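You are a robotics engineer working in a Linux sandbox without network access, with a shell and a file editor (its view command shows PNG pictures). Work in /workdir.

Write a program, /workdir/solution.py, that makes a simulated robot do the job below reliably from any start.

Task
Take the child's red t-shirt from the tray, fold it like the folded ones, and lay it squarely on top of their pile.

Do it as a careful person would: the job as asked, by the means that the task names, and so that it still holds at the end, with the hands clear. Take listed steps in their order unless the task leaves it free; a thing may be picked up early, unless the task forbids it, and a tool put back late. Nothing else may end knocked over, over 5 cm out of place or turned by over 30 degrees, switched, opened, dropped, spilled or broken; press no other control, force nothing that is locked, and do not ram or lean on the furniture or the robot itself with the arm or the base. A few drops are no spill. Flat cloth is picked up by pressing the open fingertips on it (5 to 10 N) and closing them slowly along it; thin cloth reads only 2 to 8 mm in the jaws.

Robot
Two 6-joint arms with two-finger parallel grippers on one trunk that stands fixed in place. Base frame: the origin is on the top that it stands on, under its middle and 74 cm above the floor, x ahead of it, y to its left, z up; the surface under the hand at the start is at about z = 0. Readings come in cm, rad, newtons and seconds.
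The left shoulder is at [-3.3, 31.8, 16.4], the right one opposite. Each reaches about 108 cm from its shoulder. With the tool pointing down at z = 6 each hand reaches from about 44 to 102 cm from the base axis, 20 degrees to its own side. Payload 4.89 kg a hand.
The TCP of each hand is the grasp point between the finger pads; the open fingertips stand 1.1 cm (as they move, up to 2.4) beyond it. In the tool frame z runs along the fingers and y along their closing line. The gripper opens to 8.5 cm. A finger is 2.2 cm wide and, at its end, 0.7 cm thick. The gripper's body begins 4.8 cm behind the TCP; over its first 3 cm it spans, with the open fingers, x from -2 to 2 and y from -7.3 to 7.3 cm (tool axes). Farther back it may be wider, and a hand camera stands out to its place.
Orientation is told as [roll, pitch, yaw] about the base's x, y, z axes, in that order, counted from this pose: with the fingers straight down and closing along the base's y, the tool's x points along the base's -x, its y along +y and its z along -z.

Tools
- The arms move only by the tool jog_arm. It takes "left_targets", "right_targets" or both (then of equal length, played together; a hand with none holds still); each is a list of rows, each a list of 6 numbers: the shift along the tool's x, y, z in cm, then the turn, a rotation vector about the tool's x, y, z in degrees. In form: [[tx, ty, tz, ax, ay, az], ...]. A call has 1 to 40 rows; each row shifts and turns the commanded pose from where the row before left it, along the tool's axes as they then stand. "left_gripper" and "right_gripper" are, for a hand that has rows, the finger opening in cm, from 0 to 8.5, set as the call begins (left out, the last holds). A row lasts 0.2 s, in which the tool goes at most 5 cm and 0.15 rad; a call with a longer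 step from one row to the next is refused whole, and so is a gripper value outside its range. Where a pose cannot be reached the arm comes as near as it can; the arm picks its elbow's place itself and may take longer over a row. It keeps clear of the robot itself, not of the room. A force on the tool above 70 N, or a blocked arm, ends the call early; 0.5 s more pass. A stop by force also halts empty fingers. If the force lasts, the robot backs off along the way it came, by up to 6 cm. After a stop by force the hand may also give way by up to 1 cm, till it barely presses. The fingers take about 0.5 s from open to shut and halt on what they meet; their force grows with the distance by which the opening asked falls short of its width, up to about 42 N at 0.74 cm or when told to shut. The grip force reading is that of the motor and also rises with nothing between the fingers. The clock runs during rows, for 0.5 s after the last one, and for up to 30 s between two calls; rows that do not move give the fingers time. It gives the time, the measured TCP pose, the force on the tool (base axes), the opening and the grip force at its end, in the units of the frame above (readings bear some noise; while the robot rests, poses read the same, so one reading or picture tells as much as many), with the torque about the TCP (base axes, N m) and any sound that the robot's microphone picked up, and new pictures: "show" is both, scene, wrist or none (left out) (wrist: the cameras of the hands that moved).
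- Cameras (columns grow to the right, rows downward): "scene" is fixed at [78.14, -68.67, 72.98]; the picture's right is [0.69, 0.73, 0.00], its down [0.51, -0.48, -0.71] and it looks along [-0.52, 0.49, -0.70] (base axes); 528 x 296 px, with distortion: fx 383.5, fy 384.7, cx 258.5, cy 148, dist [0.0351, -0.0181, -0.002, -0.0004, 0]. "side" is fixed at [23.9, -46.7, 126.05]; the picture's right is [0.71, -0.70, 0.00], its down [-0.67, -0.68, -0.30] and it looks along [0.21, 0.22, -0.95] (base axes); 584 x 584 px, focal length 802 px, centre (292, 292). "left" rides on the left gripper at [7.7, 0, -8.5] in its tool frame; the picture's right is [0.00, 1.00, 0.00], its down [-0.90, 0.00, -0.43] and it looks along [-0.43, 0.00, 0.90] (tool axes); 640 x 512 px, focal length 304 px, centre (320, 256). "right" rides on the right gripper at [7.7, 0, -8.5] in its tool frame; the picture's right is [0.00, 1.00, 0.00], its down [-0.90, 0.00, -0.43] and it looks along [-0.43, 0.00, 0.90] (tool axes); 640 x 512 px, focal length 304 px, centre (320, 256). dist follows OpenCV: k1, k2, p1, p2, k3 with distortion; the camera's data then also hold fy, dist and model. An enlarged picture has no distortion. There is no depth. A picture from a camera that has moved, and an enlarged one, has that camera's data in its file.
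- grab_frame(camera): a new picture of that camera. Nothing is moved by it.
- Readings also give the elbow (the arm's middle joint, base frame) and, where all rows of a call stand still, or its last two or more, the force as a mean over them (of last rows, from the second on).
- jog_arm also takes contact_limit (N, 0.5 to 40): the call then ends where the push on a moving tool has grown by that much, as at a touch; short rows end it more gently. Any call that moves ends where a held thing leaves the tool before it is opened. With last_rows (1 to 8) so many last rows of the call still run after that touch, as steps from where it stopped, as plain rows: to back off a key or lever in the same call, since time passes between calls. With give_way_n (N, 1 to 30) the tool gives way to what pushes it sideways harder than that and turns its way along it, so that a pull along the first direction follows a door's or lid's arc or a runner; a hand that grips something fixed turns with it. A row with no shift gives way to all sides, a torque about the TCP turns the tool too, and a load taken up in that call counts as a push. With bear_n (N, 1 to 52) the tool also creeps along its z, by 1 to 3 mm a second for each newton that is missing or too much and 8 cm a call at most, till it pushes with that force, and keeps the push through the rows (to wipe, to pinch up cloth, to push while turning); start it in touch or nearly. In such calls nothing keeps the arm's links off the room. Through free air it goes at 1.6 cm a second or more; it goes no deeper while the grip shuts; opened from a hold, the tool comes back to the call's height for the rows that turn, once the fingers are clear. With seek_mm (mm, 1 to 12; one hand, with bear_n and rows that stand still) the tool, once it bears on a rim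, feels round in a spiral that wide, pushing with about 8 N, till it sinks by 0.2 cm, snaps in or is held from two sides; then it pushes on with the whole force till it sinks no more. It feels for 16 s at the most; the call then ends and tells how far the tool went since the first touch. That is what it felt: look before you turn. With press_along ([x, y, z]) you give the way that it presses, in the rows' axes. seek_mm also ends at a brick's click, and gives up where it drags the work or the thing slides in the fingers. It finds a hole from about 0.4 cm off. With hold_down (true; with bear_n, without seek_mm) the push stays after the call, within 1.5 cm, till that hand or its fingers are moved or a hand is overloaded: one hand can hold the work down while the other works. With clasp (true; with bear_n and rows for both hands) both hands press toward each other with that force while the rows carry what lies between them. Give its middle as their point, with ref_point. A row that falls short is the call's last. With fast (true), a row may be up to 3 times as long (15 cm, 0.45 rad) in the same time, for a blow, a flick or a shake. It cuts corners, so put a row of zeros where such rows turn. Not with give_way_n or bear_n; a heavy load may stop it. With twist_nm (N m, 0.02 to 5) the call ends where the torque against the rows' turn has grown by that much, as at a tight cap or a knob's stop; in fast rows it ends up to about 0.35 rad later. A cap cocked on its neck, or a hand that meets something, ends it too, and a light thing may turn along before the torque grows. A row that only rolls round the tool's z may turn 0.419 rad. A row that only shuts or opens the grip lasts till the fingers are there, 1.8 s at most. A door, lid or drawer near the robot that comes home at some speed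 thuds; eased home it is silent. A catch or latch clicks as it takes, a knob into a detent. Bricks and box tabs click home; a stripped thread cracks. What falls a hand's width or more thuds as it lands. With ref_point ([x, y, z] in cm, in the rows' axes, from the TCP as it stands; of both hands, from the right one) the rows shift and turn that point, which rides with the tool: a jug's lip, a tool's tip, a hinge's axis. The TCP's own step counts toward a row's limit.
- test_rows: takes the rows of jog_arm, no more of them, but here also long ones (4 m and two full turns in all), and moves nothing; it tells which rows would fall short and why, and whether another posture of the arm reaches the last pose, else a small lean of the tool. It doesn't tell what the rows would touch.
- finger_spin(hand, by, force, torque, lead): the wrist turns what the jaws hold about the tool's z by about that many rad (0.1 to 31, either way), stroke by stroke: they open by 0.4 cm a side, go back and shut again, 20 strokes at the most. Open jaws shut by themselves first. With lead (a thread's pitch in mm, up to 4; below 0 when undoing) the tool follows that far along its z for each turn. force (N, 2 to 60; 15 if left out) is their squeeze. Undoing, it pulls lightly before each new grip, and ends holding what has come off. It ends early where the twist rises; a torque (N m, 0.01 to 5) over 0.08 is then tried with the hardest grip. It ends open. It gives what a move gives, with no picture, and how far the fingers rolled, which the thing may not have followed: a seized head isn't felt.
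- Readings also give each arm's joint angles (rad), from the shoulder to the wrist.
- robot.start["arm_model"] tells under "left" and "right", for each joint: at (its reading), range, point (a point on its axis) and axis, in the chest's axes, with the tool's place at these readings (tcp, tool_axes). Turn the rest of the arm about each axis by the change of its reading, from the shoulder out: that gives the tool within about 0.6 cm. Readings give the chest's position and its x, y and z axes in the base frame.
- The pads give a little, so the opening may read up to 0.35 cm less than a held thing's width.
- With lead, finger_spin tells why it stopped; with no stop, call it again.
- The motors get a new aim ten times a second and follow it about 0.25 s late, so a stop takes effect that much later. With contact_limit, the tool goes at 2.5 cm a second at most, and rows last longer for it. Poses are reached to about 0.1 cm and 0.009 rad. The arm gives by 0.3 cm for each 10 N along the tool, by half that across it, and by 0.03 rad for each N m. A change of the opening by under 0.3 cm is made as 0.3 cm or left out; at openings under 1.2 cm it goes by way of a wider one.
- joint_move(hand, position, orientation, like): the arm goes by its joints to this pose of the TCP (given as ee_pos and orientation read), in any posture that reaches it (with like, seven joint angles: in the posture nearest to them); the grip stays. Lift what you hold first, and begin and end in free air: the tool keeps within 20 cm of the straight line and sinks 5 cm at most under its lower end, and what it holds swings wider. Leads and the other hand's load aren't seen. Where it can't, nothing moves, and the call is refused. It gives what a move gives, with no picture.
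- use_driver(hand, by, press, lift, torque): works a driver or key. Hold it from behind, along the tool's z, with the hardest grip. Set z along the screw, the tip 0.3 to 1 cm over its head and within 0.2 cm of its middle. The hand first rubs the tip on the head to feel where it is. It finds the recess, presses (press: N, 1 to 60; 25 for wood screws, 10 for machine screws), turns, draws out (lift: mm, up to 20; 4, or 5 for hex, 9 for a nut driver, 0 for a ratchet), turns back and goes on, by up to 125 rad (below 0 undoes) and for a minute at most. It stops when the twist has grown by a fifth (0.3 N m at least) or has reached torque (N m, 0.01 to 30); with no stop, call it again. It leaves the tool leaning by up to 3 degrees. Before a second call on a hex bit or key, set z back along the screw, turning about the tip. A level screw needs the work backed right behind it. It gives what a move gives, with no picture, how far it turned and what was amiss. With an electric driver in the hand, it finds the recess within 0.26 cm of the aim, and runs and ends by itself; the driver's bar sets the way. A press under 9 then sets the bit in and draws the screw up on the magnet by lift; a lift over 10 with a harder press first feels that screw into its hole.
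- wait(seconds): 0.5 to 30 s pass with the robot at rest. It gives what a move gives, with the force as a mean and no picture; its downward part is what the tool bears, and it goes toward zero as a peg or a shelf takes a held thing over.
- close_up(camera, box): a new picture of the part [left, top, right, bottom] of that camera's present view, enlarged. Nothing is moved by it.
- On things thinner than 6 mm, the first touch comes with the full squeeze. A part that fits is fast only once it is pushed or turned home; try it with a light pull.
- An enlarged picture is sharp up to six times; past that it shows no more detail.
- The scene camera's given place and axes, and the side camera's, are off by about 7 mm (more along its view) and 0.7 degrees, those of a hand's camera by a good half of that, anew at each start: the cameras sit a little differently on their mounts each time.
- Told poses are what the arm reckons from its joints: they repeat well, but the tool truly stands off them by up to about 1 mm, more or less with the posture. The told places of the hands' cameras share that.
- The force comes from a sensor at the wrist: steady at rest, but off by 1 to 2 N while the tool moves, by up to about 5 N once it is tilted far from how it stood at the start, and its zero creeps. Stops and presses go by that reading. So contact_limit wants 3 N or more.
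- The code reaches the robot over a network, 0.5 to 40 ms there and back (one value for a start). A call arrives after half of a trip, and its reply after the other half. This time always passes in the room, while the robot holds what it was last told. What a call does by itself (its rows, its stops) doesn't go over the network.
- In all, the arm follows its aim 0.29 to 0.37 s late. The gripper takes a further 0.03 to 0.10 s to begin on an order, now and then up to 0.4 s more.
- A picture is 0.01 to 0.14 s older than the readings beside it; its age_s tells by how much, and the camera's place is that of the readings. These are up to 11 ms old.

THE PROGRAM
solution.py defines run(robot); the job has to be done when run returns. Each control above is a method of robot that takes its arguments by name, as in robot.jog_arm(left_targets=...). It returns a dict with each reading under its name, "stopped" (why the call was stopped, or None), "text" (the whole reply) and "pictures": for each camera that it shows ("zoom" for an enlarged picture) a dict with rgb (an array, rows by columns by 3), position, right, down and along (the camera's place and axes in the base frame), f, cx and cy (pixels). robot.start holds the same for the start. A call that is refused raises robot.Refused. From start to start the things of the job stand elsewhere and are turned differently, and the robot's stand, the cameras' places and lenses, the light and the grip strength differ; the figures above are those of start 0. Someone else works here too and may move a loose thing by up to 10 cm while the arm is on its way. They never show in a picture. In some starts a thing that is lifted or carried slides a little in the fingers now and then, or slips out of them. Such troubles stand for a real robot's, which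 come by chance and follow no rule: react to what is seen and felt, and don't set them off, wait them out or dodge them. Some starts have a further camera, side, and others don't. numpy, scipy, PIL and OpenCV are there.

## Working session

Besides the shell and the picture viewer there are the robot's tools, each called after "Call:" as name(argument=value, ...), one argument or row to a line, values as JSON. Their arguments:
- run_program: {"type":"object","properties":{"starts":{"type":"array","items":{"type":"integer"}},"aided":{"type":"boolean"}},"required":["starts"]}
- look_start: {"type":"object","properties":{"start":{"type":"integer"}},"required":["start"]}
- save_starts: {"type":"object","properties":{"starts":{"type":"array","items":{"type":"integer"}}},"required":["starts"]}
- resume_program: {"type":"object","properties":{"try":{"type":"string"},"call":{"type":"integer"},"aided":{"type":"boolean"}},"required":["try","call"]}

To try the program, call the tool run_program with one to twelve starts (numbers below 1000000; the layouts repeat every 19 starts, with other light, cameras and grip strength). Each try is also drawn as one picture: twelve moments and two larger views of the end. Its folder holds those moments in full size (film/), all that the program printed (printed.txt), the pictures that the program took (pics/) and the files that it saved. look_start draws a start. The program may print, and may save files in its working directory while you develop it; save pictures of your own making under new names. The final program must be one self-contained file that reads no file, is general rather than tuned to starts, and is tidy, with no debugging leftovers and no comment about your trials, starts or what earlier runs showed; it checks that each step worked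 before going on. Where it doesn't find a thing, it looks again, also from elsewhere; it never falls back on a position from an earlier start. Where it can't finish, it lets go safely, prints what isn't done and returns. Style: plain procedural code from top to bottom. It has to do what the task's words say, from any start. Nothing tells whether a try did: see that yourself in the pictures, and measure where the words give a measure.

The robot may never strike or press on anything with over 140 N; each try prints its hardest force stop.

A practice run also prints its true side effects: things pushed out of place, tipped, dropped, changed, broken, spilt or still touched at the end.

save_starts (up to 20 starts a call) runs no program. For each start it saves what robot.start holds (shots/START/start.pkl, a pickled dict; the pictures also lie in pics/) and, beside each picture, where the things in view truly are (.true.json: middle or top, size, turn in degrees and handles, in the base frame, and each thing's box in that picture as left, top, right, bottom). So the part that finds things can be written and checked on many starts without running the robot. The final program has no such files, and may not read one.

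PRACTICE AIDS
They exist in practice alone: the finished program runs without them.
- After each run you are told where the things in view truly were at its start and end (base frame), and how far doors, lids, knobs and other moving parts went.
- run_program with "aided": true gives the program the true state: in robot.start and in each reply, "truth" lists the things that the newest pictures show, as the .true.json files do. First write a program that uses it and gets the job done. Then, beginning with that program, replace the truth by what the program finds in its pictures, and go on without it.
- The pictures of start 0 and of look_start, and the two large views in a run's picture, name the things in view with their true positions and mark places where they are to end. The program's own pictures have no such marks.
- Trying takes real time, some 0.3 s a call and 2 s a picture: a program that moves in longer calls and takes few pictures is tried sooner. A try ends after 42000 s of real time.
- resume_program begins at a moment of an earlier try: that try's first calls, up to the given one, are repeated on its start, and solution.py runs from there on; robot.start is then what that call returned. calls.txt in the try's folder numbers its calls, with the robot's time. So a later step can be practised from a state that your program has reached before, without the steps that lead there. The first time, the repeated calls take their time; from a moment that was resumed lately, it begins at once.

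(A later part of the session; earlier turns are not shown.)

```bash
cd /workdir; for s in 570 574 588; do echo == $s; grep -v "option\|folding\|apart\|neck" runs/036_start$s/log.txt | cut -c1-220; done
```

```text
== 570
 13.4   14    calibrate left [-0.3  0.4] 0.94
 31.5   26    calibrate right [-0.2 -0.2] 0.65
 44.3   37    pile (array([53., 36.]), array([22.55, 18.4 ]), np.float64(-6.0))
 46.8  476    planned 13.6
 46.8  476 pass sleeves 1 [[50.5, -29.4], [59.2, -47.1]] sleeves 1 [68. -2.] -5
 83.1  498    hover left 110 [0.2 0.2 0.4]
 92.0  563    pinch [('left', 0.4, [50.6, -29.5, 3.0], 0), ('right', 0.43, [59.2, -47.2, 3.0], 0)]
110.3  739    planned 9.5
110.3  739 pass hem 1 [[43.6, -11.6], [47.1, 15.2]] hem -1 [22. -6.] -170
120.1  746    hover left 104 [0.3 0.3 0.4]
132.3  832    pinch [('left', 0.4, [47.2, 15.2, 2.6], 0), ('right', 0.32, [43.6, -11.6, 2.6], 0)]
148.7  936    flat? [45.2 32.5] [5.2 4.9] [-1.1 -2.4] 1.3 1447.875
148.7  937 fold [ 51.3 -20.6] [47.9 -0.6] ['left'] 1.0
162.3  946    hover left 107 [0.1 0.3 0.4]
167.8  970    pinch [('left', 0.36, [51.4, -20.6, 2.7], 0)]
176.2 1034    sides 1 sleeve 8.8 -14.2/8.0 -21.0/8.1 -21.1/7.9 -16.7/8.0 -16.6/9.0 -16.5/13.1 -16.1/12.2 v 0.4 44.4
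176.2 1034 fold [ 28.9 -18.5] [ 25.2 -10.2] ['left'] 1.2
178.9 1037    hover left 96 [0.2 0.2 0.2]
184.7 1068    pinch [('left', 0.23, [28.9, -18.6, 2.6], 0)]
192.9 1101    sides 1 hem 8.8 -14.6/8.0 -21.2/7.9 -21.3/8.0 -16.7/8.1 -16.6/8.3 -16.3/8.2 -16.1/8.6 v 0.4 44.6
192.9 1102 fold [46.4 18. ] [49.4 -4.8] ['left'] 1.0
196.0 1104    hover left 107 [0.1 0.2 0.2]
201.5 1129    pinch [('left', 0.36, [46.5, 18.0, 2.8], 0)]
209.9 1195    sides -1 sleeve 8.9 -7.4/8.1 -7.9/7.9 -8.3/7.9 -9.0/8.1 -9.9/8.3 -14.2/8.2 -13.2/8.5 v 0.5 44.3
209.9 1195 fold [23.2  7.2] [23.5 -3.1] ['left'] 1.2
215.6 1200    hover left 106 [0.  0.  0.2]
221.1 1245    pinch [('left', 0.36, [23.2, 7.1, 2.6], 0)]
228.3 1287    sides -1 hem 9.1 -7.4/8.0 -7.7/8.0 -8.4/8.0 -9.1/8.2 -9.2/8.3 -8.7/8.1 -8.2/8.4 v 0.4 44.9
228.3 1288    collar 6.2 20.2
239.2 1297    hover left 99 [0.2 0.2 0.4]
247.4 1352    pinch [('left', 0.29, [60.6, 7.3, 2.8], 0), ('right', 0.36, [62.9, -4.8, 2.8], 0)]
259.1 1507    box 24.2 17.5 -6.2/7.9 -8.0/8.1 -8.3/8.7 -8.7/8.8 -8.6/8.9 -8.5/8.9 -8.5/8.9 v -12.9 11.8
262.0 1510    pile (array([53., 36.]), array([22.55, 18.4 ]), np.float64(-6.0))
262.0 1514 carry 4.9 [24.2 17.5]
269.9 1519    hover left 104 [0.1 0.2 0.2]
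278.7 1620    pinch [('left', 0.76, [37.2, 3.3, 3.3], 0), ('right', 0.68, [40.1, -10.2, 3.3], 0)]
296.9 1827    box 23.5 18.0 -8.5/9.6 -9.6/9.6 -9.4/9.4 -9.2/9.2 -8.8/8.7 -8.6/8.6 -8.8/7.8 v -12.3 11.7
296.9 1827    result -8.0/10.1 -9.2/10.0 -9.1/9.8 -8.9/9.5 -8.5/9.0 -8.4/8.7 -8.4/7.9 v -11.1 13.0
== 574
 13.5   14    calibrate left [-0.5  0.4] 0.98
 30.6   25    calibrate right [ 0.8 -0.1] 0.87
 43.4   35    pile (array([51.8, 15.5]), array([22.3, 18.4]), np.float64(23.0))
 46.3  595    planned 48.9
 46.3  595 pass sleeves 1 [[50.9, -41.8], [64.5, -56.3]] sleeves 1 [ 52. -32.] -65
 86.0  621    hover left 102 [0.2 0.3 0.4]
 94.0  678    pinch [('left', 0.33, [50.5, -41.4, 3.0], 15), ('right', 0.41, [64.6, -56.4, 3.0], 0)]
114.1  869    planned 20.3
114.1  869 pass hem 1 [[30.1, -15.7], [54.9, -4.7]] hem -1 [18. -4.] 145
122.5  875    hover left 93 [0.  0.3 0.3]
134.8  975    pinch [('left', 0.52, [54.9, -4.8, 2.7], 0), ('right', 0.33, [30.1, -15.6, 2.6], 0)]
150.3 1094    flat? [44.2 32.5] [5.5 4.2] [-1.7 -1.7] 0.8 1424.75
150.3 1095 fold [ 30. -37.] [ 42.2 -19.5] ['right'] 5.9
159.4 1101    hover right 100 [0.1 0.1 0.3]
165.1 1119    pinch [('right', 0.37, [30.5, -37.4, 2.9], 15)]
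173.6 1178    sides 1 sleeve 8.8 -14.9/7.9 -20.9/8.0 -20.0/8.1 -16.2/8.3 -16.4/9.0 -16.1/12.9 -16.0/12.8 v -0.0 43.3
173.6 1178 fold [ 13.5 -17.5] [16.6 -9.2] ['right'] 4.2
178.2 1182    hover right 107 [0.3 0.4 0.4]
183.8 1217    pinch [('right', 0.22, [13.6, -17.4, 2.6], 0)]
191.3 1269    sides 1 hem 8.8 -15.4/7.8 -21.0/7.9 -19.9/8.0 -16.5/8.3 -16.3/8.6 -16.1/8.7 -15.8/9.0 v 0.0 43.6
191.3 1269 fold [51.7 -4.8] [ 39.3 -21.9] ['right'] 1.2
197.4 1274    hover right 102 [0.1 0.2 0.3]
203.1 1312    pinch [('right', 0.33, [51.8, -4.9, 2.8], 0)]
211.7 1384    sides -1 sleeve 9.0 -8.2/7.7 -8.5/7.8 -8.6/8.1 -8.8/8.3 -11.1/8.8 -14.2/8.8 -11.7/9.1 v -0.0 43.5
211.7 1384 fold [28.2  3.7] [20.6 -3.4] ['right'] 1.2
217.9 1389    hover right 96 [0.1 0.1 0.1]
223.8 1425    pinch [('right', 0.33, [28.3, 3.8, 2.6], 0)]
230.8 1465    sides -1 hem 8.8 -8.4/7.6 -8.6/7.9 -8.5/8.1 -8.5/8.4 -8.4/8.7 -8.1/8.7 -7.5/9.3 v -0.3 43.8
230.8 1466    collar 6.6 10.7
243.3 1476    hover left 88 [0.2 0.2 0.3]
252.5 1545    pinch [('left', 0.44, [54.2, -20.9, 2.8], 0), ('right', 0.33, [47.2, -32.0, 2.8], 0)]
263.1 1668    box 22.4 17.0 -8.3/7.0 -8.6/8.6 -8.5/8.5 -8.6/8.6 -8.6/8.7 -8.5/8.7 -8.5/8.6 v -11.9 10.7
265.9 1671    pile (array([51.8, 15.6]), array([22.3, 18.4]), np.float64(23.0))
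265.9 1674 carry 4.5 [22.4 17. ]
273.8 1680    hover left 91 [0.2 0.2 0.2]
281.9 1758    pinch [('left', 0.7, [35.5, -8.2, 3.3], 1), ('right', 0.85, [28.4, -19.5, 3.4], 0)]
299.9 1929    box 22.3 19.0 -10.3/9.5 -10.4/9.6 -9.8/9.6 -9.4/9.4 -8.8/9.1 -8.5/8.9 -8.4/8.5 v -11.5 10.8
299.9 1929    result -10.7/9.5 -10.3/9.7 -9.9/9.5 -9.5/9.3 -9.0/8.9 -8.8/8.6 -8.7/8.2 v -11.1 11.2
== 588
 13.4   14    calibrate left [-0.2  0. ] 0.96
 30.5   26    calibrate right [ 0.  -0.3] 0.9
 43.4   37    pile (array([16.3, 20.8]), array([22.55, 18.65]), np.float64(43.0))
 46.3  590    planned 185.5
 46.3  590 pass sleeves 1 [[50.4, -16.2], [68.6, -24.8]] relay -1 [38. -6.] -75
 87.0  616    hover left 115 [0.1 0.2 0.3]
 95.0  678    pinch [('left', 0.43, [50.6, -16.2, 3.0], 0), ('right', 0.41, [69.2, -25.1, 3.2], 15)]
112.1  888    planned 185.2
112.1  888 pass sleeves 1 [[16.2, -11.8], [58.6, -0.3]] sleeves -1 [ 16. -36.] -160
158.2  919    hover left 106 [0.  0.  0.3]
167.1  965    pinch [('left', 0.41, [58.7, -0.3, 2.4], 0), ('right', 0.28, [16.3, -11.8, 2.4], 0)]
184.8 1103    planned 171.7
184.8 1103 pass hem 1 [[34.5, -11.8], [46.0, -37.6]] hem 1 [ 36. -42.] -60
194.5 1109    hover left 95 [0.1 0.3 0.4]
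202.9 1146    pinch [('left', 0.28, [34.6, -11.9, 2.6], 1), ('right', 0.36, [46.0, -37.5, 2.6], 0)]
224.7 1329    flat? [44.7 33. ] [4.7 4.8] [-0.7 -2.7] 0.9 1444.9375
224.7 1330 fold [37.6 -8.5] [ 20.1 -19.9] ['left'] 1.0
235.6 1338    hover left 99 [0.2 0.3 0.5]
241.8 1386    pinch [('left', 0.32, [37.6, -8.6, 2.8], 0)]
251.7 1447    sides 1 sleeve 9.0 -14.6/8.0 -20.8/8.3 -20.8/8.2 -16.8/8.3 -16.6/9.1 -16.4/13.7 -16.2/11.9 v 0.3 44.1
251.7 1447 fold [ 44.4 -32. ] [ 38.3 -39.3] ['left'] 5.9
254.1 1450    hover left 103 [0.1 0.1 0.3]
260.3 1478    pinch [('left', 0.24, [44.5, -32.0, 2.6], 0)]
267.7 1516    sides 1 hem 9.0 -14.7/8.1 -20.7/8.5 -20.8/8.4 -16.8/8.5 -16.6/8.9 -16.2/8.9 -15.7/9.2 v 0.2 44.1
267.7 1516 fold [  4.3 -28.5] [ 21.8 -16.7] ['left'] 16.6
273.6 1521    hover left 95 [0.2 0.5 0.5]
279.4 1557    pinch [('left', 0.41, [4.0, -28.1, 2.8], 15)]
289.7 1632 Trying again, because the right hand did not get where it was to go (out of reach).
295.2 1637    sides -1 sleeve 8.9 -9.6/7.8 -9.6/8.4 -8.0/8.4 -8.8/8.6 -11.1/9.0 -14.7/9.0 -12.1/9.2 v -0.2 44.0
295.2 1638 Trying again, because neither hand has a way for the next fold.
299.0 1641    sides -1 hem 8.9 -9.7/7.9 -9.5/8.4 -9.2/8.5 -8.9/8.7 -11.2/9.0 -14.9/9.1 -11.9/9.3 v -0.2 44.1
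299.0 1642 fold [ 22.3 -45.7] [ 32.4 -41.7] ['right'] 49.3
309.4 1649    hover right 77 [0.1 0.1 0.2]
315.6 1679    pinch [('right', 0.28, [23.0, -46.7, 2.8], 30)]
325.6 1725    sides -1 hem 8.9 -9.5/7.9 -9.5/8.3 -9.1/8.4 -9.0/8.6 -8.7/9.0 -8.3/9.1 -7.9/9.5 v -0.2 44.3
325.6 1726    collar 7.2 19.7
338.2 1736    hover left 87 [0.2 0.2 0.4]
346.8 1802    pinch [('left', 0.24, [20.1, -5.2, 2.8], 0), ('right', 0.32, [8.3, -13.3, 2.8], 0)]
358.2 1881    box 23.2 17.0 -8.3/8.5 -8.8/8.5 -8.7/8.7 -8.9/8.8 -8.7/8.9 -8.9/8.9 -8.7/8.8 v -12.2 11.2
362.4 1884    pile (array([16. , 20.8]), array([22.3 , 18.65]), np.float64(44.0))
369.0 1894    board [15.7 21.2] 41.4 0.84
369.0 1894    slide [ 12.2 -12.4] 32.6
369.0 1894       drag left [-13.1 -11.1] lean 29 bearing 59 lag 0.0 flip 1 share 1.00 room 1.5
381.1 1904    press left [-0.02  0.03 -0.06] [-2.7, 4.2, 17.5]
386.2 1912    slid [-0.25 -0.05 -0.07] [-7.1, 3.2, 12.3]
390.8 1917    board [24.8  7.2] 84.9 0.9
390.8 1917    board [24.8  7.3] 84.5 0.9
390.8 1917    board [ 9.7 17.2] 60.7 0.33
390.8 1917       expected [27.8  8.7] 74.6
390.8 1917    slide [3.2 1.5] -10.9
390.8 1918       drag right [13.1 11.1] lean 29 bearing 45 lag 0.5 flip 1 share 1.00 room 1.7
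410.7 1932    press right [-0.08 -0.02  0.  ] [-0.9, -7.8, 21.4]
412.2 1934    slid [-0.26  0.06  0.  ] [-7.8, -3.6, 14.3]
417.8 1940    board [28.6  9.3] 76.2 0.94
417.8 1940    board [28.7  9.3] 75.8 0.93
417.8 1940    board [28.7  9.2] 76.1 0.94
417.8 1940       expected [27.9  8.7] 73.6
417.8 1940    slide [-0.7 -0.5] -2.1
419.0 1942    pile (array([29.2,  8.9]), array([22.55, 18.4 ]), np.float64(78.0))
419.0 1943 carry 61.8 [23.2 17. ]
432.7 1952    hover left 86 [0.1 0.2 0.3]
441.6 2012    pinch [('left', 0.71, [33.5, -23.6, 3.2], 15), ('right', 0.71, [22.4, -31.0, 3.4], 15)]
460.5 2210    box 22.2 18.5 -9.8/9.7 -9.7/9.6 -9.2/9.4 -8.8/9.2 -8.5/9.2 -8.3/9.1 -7.6/9.0 v -11.5 11.0
460.5 2210    result -10.3/9.2 -10.1/9.1 -9.7/9.0 -9.2/8.8 -8.9/8.7 -8.8/8.7 -8.1/8.5 v -9.8 12.7
460.5 2210    slide [-12.9  11.9] -34.7
460.5 2210       drag left [-13.1 -11.1] lean 29 bearing 29 lag 0.0 flip 1 share 0.91 room 1.7
477.7 2225    press left [ 0.   -0.05 -0.06] [-4.1, 4.9, 19.8]
482.3 2238    slid [ 0.28 -0.36 -0.06] [6.1, -5.3, 15.6]
486.9 2246    board [16.6 19.5] 45.7 0.78
486.9 2246    board [16.6 19.5] 45.7 0.78
486.9 2246    board [18.9 17.1] 44.3 0.49
486.9 2246       expected [17.2 19.7] 42.6
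486.9 2246    slide [-0.9  1.7] -4.3
```

```bash
cd /workdir; for s in 578 584 572; do echo == $s; grep -v "option\|folding\|apart\|neck\|hover\| board " runs/036_start$s/log.txt | cut -c1-200; done
```

```text
== 578
 13.3   14    calibrate left [0.  0.1] 0.98
 30.3   26    calibrate right [-0.1  0.1] 0.93
 42.9   37    pile (array([17.8, 15.2]), array([22.55, 18.9 ]), np.float64(69.0))
 45.9  561    planned 92.5
 45.9  561 pass sleeves 1 [[58.7, -24.8], [77.5, -30.9]] sleeves 1 [ 48. -22.] -40
 95.8  666    pinch [('left', 0.36, [58.7, -24.8, 3.1], 1), ('right', 0.36, [78.1, -31.1, 3.3], 15)]
115.1  857    planned 66.5
115.1  857 pass hem 1 [[22.0, -17.0], [40.2, 1.9]] hem -1 [ 26. -24.] -135
134.8  971    pinch [('left', 0.47, [40.2, 1.8, 2.7], 1), ('right', 0.29, [22.1, -16.9, 2.6], 0)]
151.1 1110    flat? [44.2 32.5] [5.4 4.9] [-1.5 -3.8] 1.5 1433.75
151.1 1113    planned 66.1
151.1 1113 pass hem 1 [[34.0, -33.5], [16.5, -15.9]] hem -1 [ 26. -24.] -135
173.1 1232    pinch [('left', 0.44, [16.6, -16.0, 2.7], 0), ('right', 0.23, [34.1, -33.4, 2.7], 0)]
188.6 1363    flat? [44.2 32. ] [5.2 4. ] [-1.5 -5. ] 2.0 1415.375
188.6 1366    planned 65.6
188.6 1366 pass hem 1 [[34.0, -31.7], [17.5, -15.1]] hem -1 [ 26. -24.] -135
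201.6 1423    pinch [('left', 0.36, [17.6, -15.2, 2.7], 0), ('right', 0.31, [34.0, -31.6, 2.6], 0)]
217.0 1538    flat? [43.7 32. ] [5.  3.5] [-3.  -5.4] 2.7 1390.9375
217.0 1538 fold [ 55.8 -16.5] [44. -5.] ['left'] 1.0
238.9 1639    pinch [('left', 0.52, [55.9, -16.5, 2.7], 0)]
247.4 1701    sides 1 sleeve 9.1 -17.1/8.9 -19.4/9.0 -18.6/9.0 -16.3/9.3 -16.5/9.3 -15.3/11.7 -12.3/12.8 v 0.1 43.6
247.4 1702 fold [ 34.4 -29.9] [ 31.  -26.2] ['left'] 1.3
260.3 1736    pinch [('left', 0.23, [34.4, -29.9, 2.7], 0)]
267.6 1778    sides 1 hem 9.1 -16.5/8.6 -19.2/9.0 -18.4/9.3 -16.2/9.6 -16.3/9.9 -15.5/9.6 -12.7/8.7 v 0.1 43.4
267.6 1779 fold [32.1  6.8] [43.  -3.7] ['left'] 1.0
276.8 1823    pinch [('left', 0.47, [32.2, 6.8, 2.7], 1)]
284.5 1870    sides -1 sleeve 8.8 -8.2/8.7 -8.0/9.0 -8.1/9.1 -9.3/9.3 -13.2/10.0 -14.7/9.9 -11.3/9.0 v 0.0 43.0
284.5 1870 fold [ 17.9 -10.7] [ 21.9 -17.7] ['left'] 1.2
295.8 1898    pinch [('left', 0.31, [18.0, -10.8, 2.7], 0)]
302.9 1928    sides -1 hem 8.7 -8.2/8.7 -8.0/9.2 -8.0/9.4 -8.5/9.6 -9.0/9.9 -9.5/9.6 -9.8/8.6 v 0.4 43.7
302.9 1929    collar 7.0 36.7
327.0 2038    pinch [('left', 0.44, [46.5, 9.5, 2.8], 0), ('right', 0.57, [56.5, -0.2, 2.8], 0)]
337.9 2115    box 23.7 18.5 -7.4/8.3 -7.6/7.6 -8.2/9.6 -9.2/9.6 -9.6/9.3 -9.5/9.4 -9.3/9.0 v -12.4 11.4
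341.3 2118    pile (array([17.9, 15.1]), array([22.55, 18.4 ]), np.float64(68.0))
341.3 2123 carry 9.0 [23.7 18.5]
359.4 2200    pinch [('left', 0.68, [29.9, -7.3, 3.3], 0), ('right', 0.75, [40.6, -17.5, 3.3], 0)]
378.4 2397    box 24.1 19.0 -9.3/9.1 -9.8/9.5 -9.7/9.5 -9.4/9.2 -9.6/9.3 -9.3/9.3 -9.8/9.4 v -12.6 11.8
378.4 2397    result -8.5/9.8 -9.1/10.2 -9.2/10.1 -9.0/9.6 -9.2/9.6 -9.2/9.5 -9.6/9.5 v -10.8 13.7
== 584
 13.9   14    calibrate left [ 0.  -0.3] 0.83
 31.0   25    calibrate right [ 0.3 -0.5] 0.85
 55.9   47    pile (array([-20.2,  49.2]), array([22.8 , 18.65]), np.float64(60.0))
 59.4  584    planned 102.1
 59.4  584 pass sleeves 1 [[18.6, -0.2], [38.3, 1.4]] relay -1 [-34.  16.] -105
111.1  681    pinch [('left', 0.4, [18.6, -0.2, 3.1], 0), ('right', 0.36, [38.4, 1.4, 3.0], 0)]
134.3  982    planned 83.1
134.3  982 pass sleeves 1 [[-55.1, 21.5], [-13.9, 9.1]] sleeves -1 [-46.  22.] 125
176.5 1113    pinch [('left', 0.4, [-14.0, 9.1, 2.6], 0), ('right', 0.32, [-55.1, 21.4, 2.4], 0)]
194.8 1274    planned 76.8
194.8 1274 pass hem 1 [[-23.5, 9.7], [-47.2, -3.7]] hem 1 [-16.   4.] -25
214.0 1385    pinch [('left', 0.29, [-23.5, 9.6, 2.6], 1), ('right', 0.4, [-47.1, -3.6, 2.6], 0)]
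230.2 1506    flat? [45.1 33. ] [2.6 3.7] [-1.4 -1.9] 1.0 1433.4375
230.2 1506 fold [-38.7  33.3] [-45.6  19.5] ['left'] 1.0
250.8 1550    pinch [('left', 0.36, [-38.7, 33.2, 2.6], 0)]
259.0 1616    sides 1 sleeve 9.0 -14.5/8.0 -21.0/8.2 -20.4/8.1 -16.6/8.3 -16.3/10.8 -16.1/14.0 -15.6/14.3 v 0.6 45.1
259.0 1616 fold [-12.7  17. ] [-17.    7.5] ['left'] 5.7
270.4 1652    pinch [('left', 0.25, [-12.7, 16.9, 2.6], 1)]
278.0 1691    sides 1 hem 9.0 -15.1/8.0 -20.8/8.4 -20.5/8.6 -16.5/9.2 -16.2/9.2 -15.9/8.8 -15.4/8.1 v 0.6 45.2
278.0 1692 fold [-50.5  -0.7] [-41.9  18.4] ['left'] 1.0
288.0 1742    pinch [('left', 0.4, [-50.5, -0.7, 2.8], 0)]
296.6 1806    sides -1 sleeve 9.0 -7.9/7.9 -8.0/8.3 -7.9/8.6 -8.2/9.1 -11.4/9.2 -14.4/8.7 -10.0/8.0 v 0.5 45.1
296.6 1807 fold [-26.8  -5.8] [-19.7   1. ] ['right'] 26.5
319.2 1839    pinch [('right', 0.32, [-26.7, -5.8, 2.6], 0)]
328.6 1873    sides -1 hem 9.0 -7.9/7.7 -7.8/8.3 -7.7/8.8 -8.0/9.1 -8.1/9.3 -8.1/8.8 -8.3/7.7 v 1.1 45.0
328.6 1873    collar 6.4 67.4
356.7 1966    pinch [('left', 0.68, [-49.0, 26.9, 2.8], 0), ('right', 0.21, [-55.4, 14.6, 2.8], 30)]
368.2 2045    box 24.4 16.5 -7.9/5.9 -7.1/7.6 -8.4/8.1 -9.0/8.5 -8.9/8.7 -8.9/9.0 -8.7/8.9 v -12.9 11.6
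370.9 2048    pile (array([-20.1,  49.3]), array([22.55, 18.4 ]), np.float64(60.0))
376.5 2056    slide [-25.6 -22.1] 72.4
376.5 2057       drag left [ 13.1 -11.1] lean 29 bearing 59 lag 0.0 flip 1 share 0.67 room 0.9
395.9 2072    press left [ 0.05  0.06 -0.03] [3.3, -2.9, 15.9]
402.1 2083    slid [ 0.06  0.01 -0.02] [6.7, 5.5, 13.4]
406.9 2089       expected [-46.3  41.9] 84.3
406.9 2089    slide [  0.4 -14.5] 46.4
406.9 2089       drag left [-13.1  11.1] lean 29 bearing 0 lag 0.0 flip 1 share 0.73 room 1.7
426.6 2104    press left [-0.01  0.    0.  ] [4.2, 3.2, 15.9]
430.4 2111    slid [-0.23  0.17  0.  ] [-5.3, 6.4, 15.2]
435.0 2117       expected [-45.   30.4] 109.0
435.0 2117    slide [-0.8 -3.5] 20.2
435.0 2117       drag left [13.1 11.1] lean 29 bearing 45 lag 0.0 flip 1 share 1.00 room 1.7
441.8 2123    press left [-0.08 -0.02 -0.04] [4.7, 2.5, 16.2]
443.4 2127    slid [-0.07  0.2  -0.03] [1.7, 8.5, 12.9]
448.0 2132       expected [-46.4  26.1] 125.9
448.0 2132    slide [0.4 1.3] 5.6
448.0 2133    pile (array([-45.9,  26.3]), array([22.55, 18.65]), np.float64(127.0))
448.0 2134 carry 31.8 [24.4 16.5]
471.8 2204    pinch [('left', 0.65, [-26.8, 16.9, 3.3], 0), ('right', 0.72, [-34.1, 5.7, 3.3], 15)]
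489.4 2381    box 23.9 18.0 -9.3/9.0 -9.3/9.2 -9.0/9.1 -9.1/8.9 -9.1/8.8 -8.8/8.9 -8.3/8.9 v -12.4 11.7
489.4 2381    result -8.6/9.7 -8.7/9.8 -8.5/9.6 -8.8/9.3 -8.8/9.1 -8.7/9.0 -8.2/9.0 v -11.3 12.6
489.4 2381    slide [26.  23.4] -66.8
489.4 2382       drag left [-13.1  11.1] lean 29 bearing 0 lag 0.0 flip 1 share 0.75 room 1.7
509.4 2397    press left [-0.05 -0.08 -0.02] [2.8, 4.8, 17.0]
513.2 2412    slid [-0.23 -0.44 -0.01] [-4.6, -7.8, 17.8]
517.8 2422       expected [-41.8  54.2] 124.4
517.8 2422    slide [21.5 -4.7] -66.9
517.8 2423       drag left [ 13.1 -11.1] lean 29 bearing 74 lag 0.0 flip 1 share 1.00 room 1.7
535.1 2454    press left [-0.01 -0.04 -0.03] [4.9, 0.6, 17.9]
542.2 2521    slid [-0.37  0.32 -0.03] [-4.0, 8.3, 15.9]
546.8 2536       expected [-20.6  49.6] 57.1
546.8 2536    slide [0.4 0.8] -3.3
== 572
 14.6   15    calibrate left [0.  0.2] 0.88
 31.8   27    calibrate right [-0.8 -0.8] 0.81
 56.7   49    pile (array([-17.5,  49.7]), array([22.05, 18.15]), np.float64(45.0))
 60.4  544    planned 126.4
 60.4  544 pass sleeves 1 [[26.2, 1.4], [45.4, -5.4]] relay -1 [-34.  16.] -105
111.8  642    pinch [('left', 0.4, [26.2, 1.3, 3.1], 0), ('right', 0.44, [45.5, -5.4, 3.0], 0)]
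132.5  836    planned 114.2
132.5  836 pass sleeves 1 [[-54.4, 21.1], [-13.4, 9.4]] sleeves -1 [-44.  26.] 125
172.2  909    pinch [('left', 0.44, [-13.4, 9.4, 2.4], 0), ('right', 0.44, [-54.3, 21.0, 2.4], 0)]
185.9 1032    planned 96.9
185.9 1032 pass hem 1 [[-20.5, 14.2], [-43.8, -1.2]] hem 1 [-22.   0.] -50
205.2 1120    pinch [('left', 0.23, [-20.6, 14.1, 2.6], 0), ('right', 0.61, [-43.8, -1.2, 2.6], 0)]
222.8 1273    flat? [43.4 32. ] [3.6 4.6] [-0.6 -1.6] 0.6 1386.625
222.8 1274 fold [-24.4  30.2] [-38.1  18.6] ['left'] 1.0
245.5 1328    pinch [('left', 0.4, [-24.4, 30.2, 2.6], 1)]
254.1 1397    sides 1 sleeve 8.7 -15.1/9.4 -21.0/8.9 -19.3/7.8 -16.2/7.8 -16.1/9.1 -15.8/13.0 -15.8/11.5 v 0.4 43.2
254.1 1397 fold [-14.9  11.6] [-20.8   4. ] ['left'] 11.8
266.6 1434    pinch [('left', 0.23, [-14.9, 11.5, 2.6], 0)]
277.5 1482    sides 1 hem 8.7 -15.1/9.3 -20.9/9.1 -19.3/8.2 -16.0/8.5 -15.9/8.7 -15.7/7.7 -15.6/7.9 v 0.3 43.2
277.5 1482 fold [-55.2  10.5] [-39.   24.6] ['left'] 1.0
286.9 1521    pinch [('left', 0.53, [-55.2, 10.5, 2.8], 0)]
295.7 1591    sides -1 sleeve 8.3 -8.3/9.3 -8.4/9.2 -8.3/8.1 -9.1/8.5 -12.9/8.7 -15.3/7.7 -9.4/7.9 v 0.1 43.1
295.7 1591 fold [-35.4  -5.1] [-26.1  -0.1] ['left'] 10.2
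307.1 1629    pinch [('left', 0.32, [-35.3, -5.1, 2.6], 0)]
315.4 1676    sides -1 hem 9.0 -8.4/9.2 -8.2/9.1 -8.3/8.0 -8.4/8.5 -8.6/8.6 -8.5/7.8 -8.3/7.6 v 0.0 43.2
315.4 1676    collar 7.3 35.5
340.6 1738    pinch [('left', 0.27, [-40.9, 34.6, 2.8], 0), ('right', 0.44, [-52.6, 24.8, 2.9], 15)]
352.1 1831    box 22.1 18.0 -8.2/8.8 -8.6/8.7 -9.3/8.5 -9.1/8.7 -9.5/8.6 -8.6/8.9 -8.5/8.9 v -11.6 10.5
355.0 1834    pile (array([-17.7,  49.3]), array([22.05, 18.15]), np.float64(45.0))
360.6 1842    slide [-25.8 -20.6] 82.6
360.6 1842       drag left [13.1 11.1] lean 29 bearing -45 lag 0.0 flip 1 share 0.57 room 1.2
384.0 1860    press left [ 0.04  0.09 -0.04] [2.5, -4.2, 14.2]
389.5 1869    slid [ 0.01  0.18 -0.02] [3.9, 3.8, 14.1]
394.0 1874       expected [-34.4  45. ] 100.1
394.0 1874    slide [ -9.1 -15.7] 28.9
394.0 1875       drag right [-13.1  11.1] lean 29 bearing 0 lag 0.0 flip 1 share 0.64 room 1.7
417.1 1891    press right [-0.02  0.03 -0.06] [3.2, -5.6, 15.0]
419.1 1894    slid [-0.08  0.36 -0.07] [-0.3, 4.1, 14.4]
423.5 1899       expected [-38.3  34.3] 103.5
423.5 1899    slide [-5.3 -5.8] 19.5
423.5 1900       drag left [13.1 11.1] lean 29 bearing 59 lag 0.0 flip 1 share 1.00 room 1.4
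454.9 1922    press left [-0.01  0.02 -0.07] [4.6, 4.3, 21.5]
458.0 1927    slid [-0.01  0.22 -0.04] [3.7, 9.7, 15.5]
462.5 1933       expected [-43.5  30.1] 127.5
462.5 1933    slide [ 0.1 -0.5] -0.5
462.5 1934    pile (array([-43.2,  30. ]), array([22.3, 17.9]), np.float64(128.0))
462.5 1934 carry 33.2 [22.1 18. ]
485.8 2010    pinch [('left', 0.67, [-27.3, 17.5, 3.2], 0), ('right', 0.67, [-38.3, 8.3, 3.3], 0)]
502.9 2180    box 21.6 18.5 -8.9/9.9 -9.4/10.3 -9.3/9.8 -9.1/9.3 -9.2/9.0 -8.2/8.6 -8.1/8.0 v -11.3 10.7
502.9 2180    result -8.8/10.1 -9.1/10.5 -9.1/10.0 -9.0/9.4 -9.2/9.0 -8.2/8.6 -8.1/7.9 v -10.8 11.2
502.9 2180    slide [25.8 20.1] -83.1
502.9 2180       drag left [-13.1  11.1] lean 29 bearing 0 lag 0.0 flip 1 share 0.67 room 1.7
521.9 2195    press left [-0.03 -0.07 -0.04] [4.8, 7.5, 26.1]
525.6 2209    slid [-0.24 -0.44 -0.04] [-2.2, -7.3, 15.6]
530.0 2218       expected [-40.6  56. ] 117.1
530.0 2218    slide [22.4 -4.9] -74.2
530.0 2219       drag left [13.1 11.1] lean 29 bearing -45 lag 0.0 flip 1 share 1.00 room 1.7
548.4 2233    press left [-0.03 -0.02 -0.03] [2.9, -0.8, 16.4]
555.9 2249    slid [-0.13  0.2  -0.04] [-3.1, 0.4, 14.8]
560.5 2260       expected [-15.7  49.8] 49.9
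560.5 2260    slide [-4.5 -0.7] -16.4
560.5 2261       drag left [-13.1 -11.1] lean 29 bearing -29 lag 0.0 flip 1 share 1.00 room 1.3
571.3 2314    press left [-0.05 -0.11 -0.04] [1.4, 7.3, 25.7]
573.0 2327    slid [ 0.2   0.03 -0.02] [8.2, 3.6, 15.5]
577.7 2347       expected [-18.2  49.9] 43.1
577.7 2347    slide [ 0.5 -0.1] -1.6
```

View /workdir/runs/036_start570/film.png

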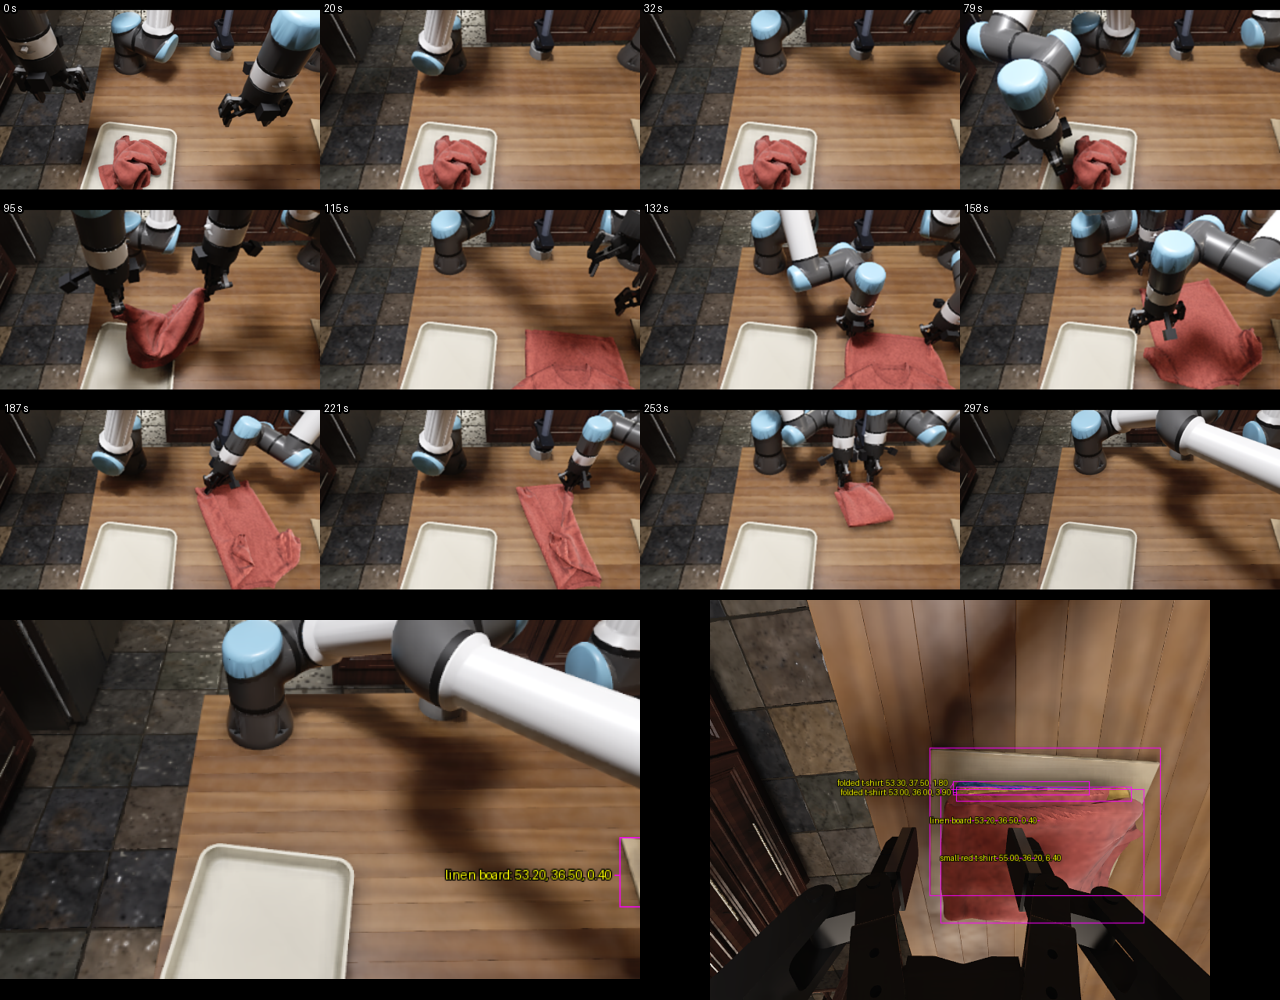

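```bash
cd /workdir; grep -n "" runs/036_start588/calls.txt | awk -F'[ ]+' '{print}' | sed -n 105,125p | cut -c1-260; python - <<'E'
from PIL import Image
ims=[Image.open(f'/workdir/runs/036_start{s}/film.png').crop((640,600,1280,1000)) for s in (574,588,578,584,572)]
W=Image.new('RGB',(1920,800))
for k,i in enumerate(ims): W.paste(i,(640*(k%3),400*(k//3)))
W.save('/tmp/m.png')
E
```

```text
105:105 295.2 s jog_arm
106:106 295.2 s grab_frame
107:107 296.7 s jog_arm
108:108 297.8 s jog_arm
109:109 299.0 s jog_arm
110:110 299.0 s grab_frame
111:111 307.1 s jog_arm
112:112 309.4 s jog_arm
113:113 309.4 s grab_frame
114:114 311.1 s jog_arm
115:115 313.5 s jog_arm
116:116 314.6 s jog_arm
117:117 315.6 s jog_arm
118:118 318.9 s jog_arm
119:119 320.0 s jog_arm
120:120 321.5 s jog_arm
121:121 323.7 s jog_arm
122:122 323.7 s grab_frame
123:123 325.6 s jog_arm
124:124 325.6 s grab_frame
125:125 333.6 s jog_arm
```

View /tmp/m.png

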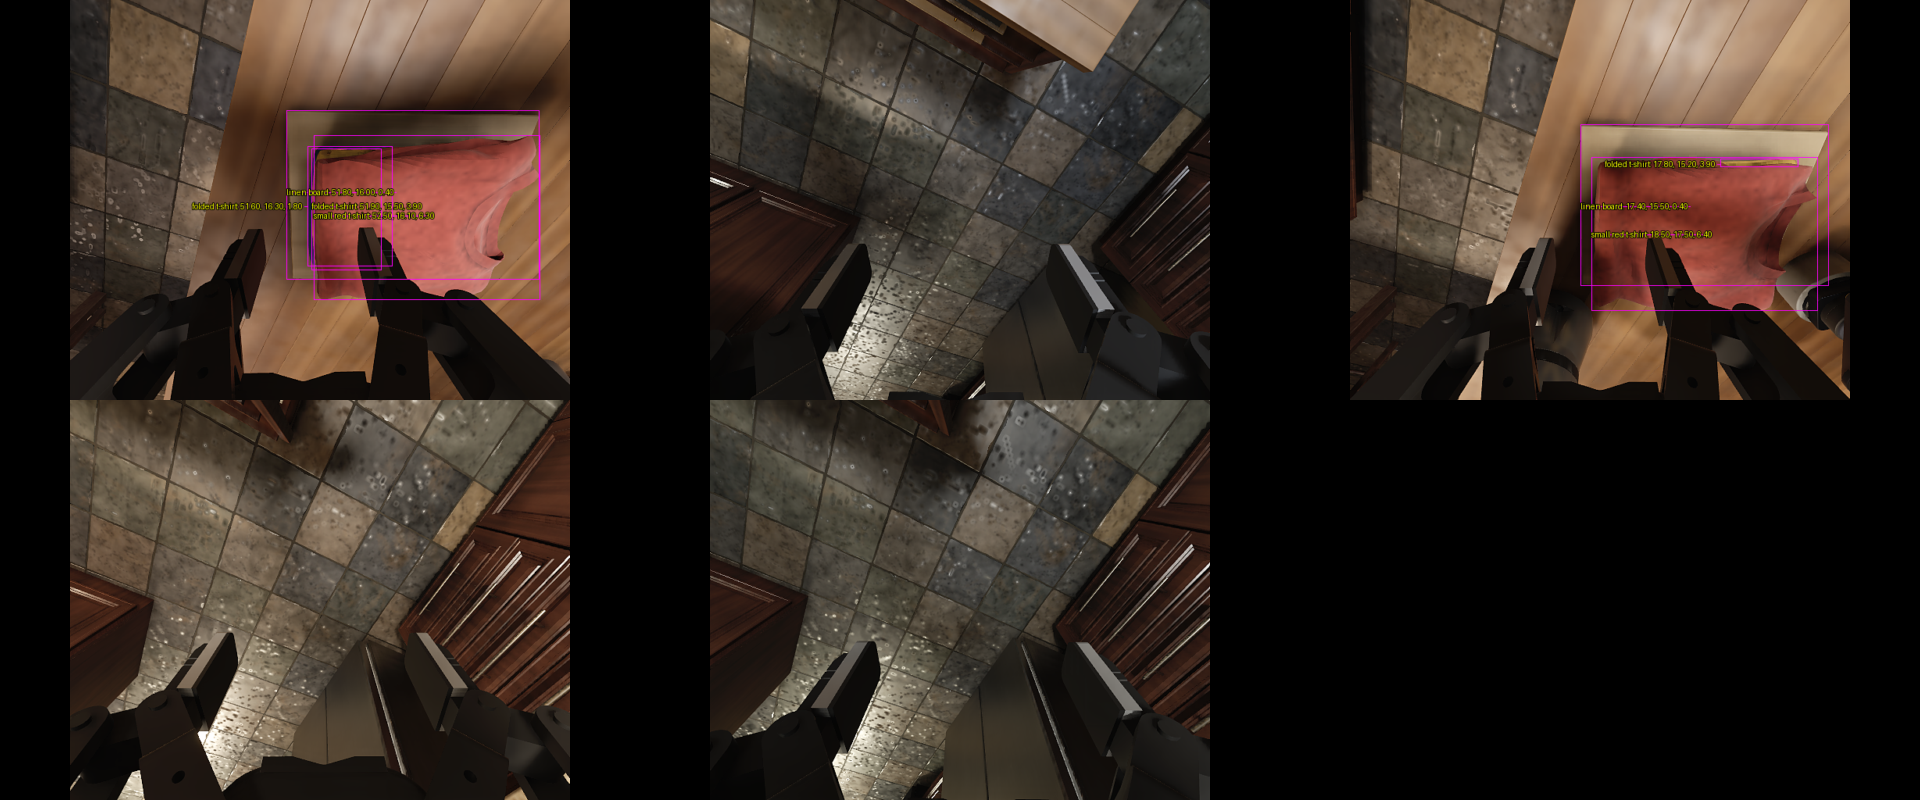

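```bash
cd /workdir; cat > dev/sumup.py <<'E'
#!/usr/bin/env python3
# sumup.py RUNPREFIX... : one line per try from its log
import sys,glob,re
for pre in sys.argv[1:]:
  for r in sorted(glob.glob('/workdir/runs/'+pre+'*')):
    try: L=open(r+'/log.txt').read().splitlines()
    except OSError: continue
    g=lambda k:[l for l in L if k in l]
    o=[r.split('/')[-1],'passes %d'%len(g(' pass ')),'retry %d'%len(g('Trying'))]
    if g(' result '):
        c=re.findall(r'[-\d.]+',g(' carry ')[-1].split('carry')[1]); x=[float(k) for k in re.findall(r'-?[\d.]+',g(' result ')[-1].split('result')[1])]
        u=x[:-2]; o+=['bundle %s x %s'%(c[1],c[2]),'u %.1f %.1f (w %.1f, fold end %.1f)'%(min(u),max(u),max(u)-min(u),u[-3]-u[-4]),'v %.1f %.1f (l %.1f)'%(*x[-2:],x[-1]-x[-2]),'mid %.1f'%((x[-1]+x[-2])/2),'lays %d'%len(g(' result '))]
    print(*o,*[l[11:] for l in g('Not done')],sep=' | ')
E
python dev/sumup.py 033 035 036; grep -h "flat?" runs/03[356]*/log.txt
```

```text
033_start532 | passes 2 | retry 0 | bundle 22.8 x 18. | u -10.7 11.3 (w 22.0, fold end 19.2) | v -10.8 11.5 (l 22.3) | mid 0.3 | lays 1
033_start533 | passes 2 | retry 0 | bundle 23.1 x 18. | u -10.4 11.0 (w 21.4, fold end 18.1) | v -11.6 11.5 (l 23.1) | mid -0.0 | lays 1
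033_start536 | passes 2 | retry 0 | bundle 23.7 x 20. | u -10.1 11.1 (w 21.2, fold end 19.5) | v -11.6 12.2 (l 23.8) | mid 0.3 | lays 1
033_start537 | passes 5 | retry 0
033_start540 | passes 2 | retry 0 | bundle 23.2 x 18. | u -10.1 10.8 (w 20.9, fold end 17.5) | v -10.2 12.3 (l 22.5) | mid 1.1 | lays 1
033_start550 | passes 5 | retry 0
035_start553 | passes 3 | retry 0 | bundle 23.6 x 18.5 | u -10.3 11.2 (w 21.5, fold end 18.3) | v -11.2 12.0 (l 23.2) | mid 0.4 | lays 1
035_start554 | passes 5 | retry 0 | bundle 22.5 x 18. | u -10.1 11.1 (w 21.2, fold end 18.4) | v -10.5 12.2 (l 22.7) | mid 0.8 | lays 1
035_start556 | passes 2 | retry 0 | bundle 23.5 x 18. | u -10.3 10.8 (w 21.1, fold end 18.2) | v -11.3 12.8 (l 24.1) | mid 0.8 | lays 1
035_start557 | passes 3 | retry 0 | bundle 23.3 x 18. | u -9.5 10.2 (w 19.7, fold end 18.4) | v -11.3 11.4 (l 22.7) | mid 0.0 | lays 1
035_start565 | passes 3 | retry 0
035_start569 | passes 1 | retry 0
036_start570 | passes 2 | retry 0 | bundle 24.2 x 17.5 | u -9.2 10.1 (w 19.3, fold end 17.1) | v -11.1 13.0 (l 24.1) | mid 1.0 | lays 1
036_start572 | passes 3 | retry 0 | bundle 22.1 x 18. | u -9.2 10.5 (w 19.7, fold end 16.8) | v -10.8 11.2 (l 22.0) | mid 0.2 | lays 1
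036_start574 | passes 2 | retry 0 | bundle 22.4 x 17. | u -10.7 9.7 (w 20.4, fold end 17.4) | v -11.1 11.2 (l 22.3) | mid 0.0 | lays 1
036_start578 | passes 4 | retry 0 | bundle 23.7 x 18.5 | u -9.6 10.2 (w 19.8, fold end 18.7) | v -10.8 13.7 (l 24.5) | mid 1.4 | lays 1
036_start584 | passes 3 | retry 0 | bundle 24.4 x 16.5 | u -8.8 9.8 (w 18.6, fold end 17.7) | v -11.3 12.6 (l 23.9) | mid 0.6 | lays 1
036_start588 | passes 3 | retry 2 | bundle 23.2 x 17. | u -10.3 9.2 (w 19.5, fold end 17.5) | v -9.8 12.7 (l 22.5) | mid 1.4 | lays 1
127.6 1368    flat? [45.1 32.5] [5.4 4.4] [-1.7 -2.4] 0.9 1433.0
156.1 1493    flat? [43.1 32. ] [4.6 4.2] [-1.7 -2.5] 1.0 1358.25
160.3 1651    flat? [43.4 33. ] [4. 4.] [-1.3 -2.4] 1.2 1408.1875
164.5 1613    flat? [43.8 32.5] [5.  3.6] [-1.9 -1.9] 0.8 1402.25
294.9 2938    flat? [44.5 32.5] [4.6 2.5] [-2.2 -1.7] 0.9 1397.3125
154.8 1395    flat? [44. 33.] [2.8 4.2] [-1.9 -1.7] 1.3 1418.25
186.8 1771    flat? [43.9 32.5] [2.9 2.8] [-0.3 -4.8] 1.5 1348.875
269.2 2498    flat? [43.3 32. ] [2.2 3.4] [-2.6 -3.6] 1.4 1312.9375
345.4 3165    flat? [44.2 33. ] [3.3 2.8] [-3.6 -2.5] 2.2 1382.1875
223.2 1495    flat? [42.2 32.5] [2.7 4.5] [-3.2 -1.1] 1.1 1328.1875
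249.1 1320    flat? [39.8 32. ] [2.7 4.2] [-3.3 -2.4] 0.9 1257.4375
286.6 1667    flat? [40.1 32.5] [1.7 5. ] [-1.9 -3.9] 1.2 1275.1875
319.9 1822    flat? [42.5 32.5] [3.7 3.9] [-3.  -2.5] 2.9 1322.8125
164.3 1228    flat? [44.7 33.5] [4.2 3.2] [-1.8 -3.2] 1.2 1452.6875
222.2 1594    flat? [41.8 32.5] [2.7 4.7] [-3.1 -1.3] 1.5 1314.0625
247.2 1367    flat? [43.1 32.5] [3.1 4.2] [-2.8 -1.7] 1.6 1361.0
148.7  936    flat? [45.2 32.5] [5.2 4.9] [-1.1 -2.4] 1.3 1447.875
222.8 1273    flat? [43.4 32. ] [3.6 4.6] [-0.6 -1.6] 0.6 1386.625
150.3 1094    flat? [44.2 32.5] [5.5 4.2] [-1.7 -1.7] 0.8 1424.75
151.1 1110    flat? [44.2 32.5] [5.4 4.9] [-1.5 -3.8] 1.5 1433.75
188.6 1363    flat? [44.2 32. ] [5.2 4. ] [-1.5 -5. ] 2.0 1415.375
217.0 1538    flat? [43.7 32. ] [5.  3.5] [-3.  -5.4] 2.7 1390.9375
230.2 1506    flat? [45.1 33. ] [2.6 3.7] [-1.4 -1.9] 1.0 1433.4375
224.7 1329    flat? [44.7 33. ] [4.7 4.8] [-0.7 -2.7] 0.9 1444.9375
```

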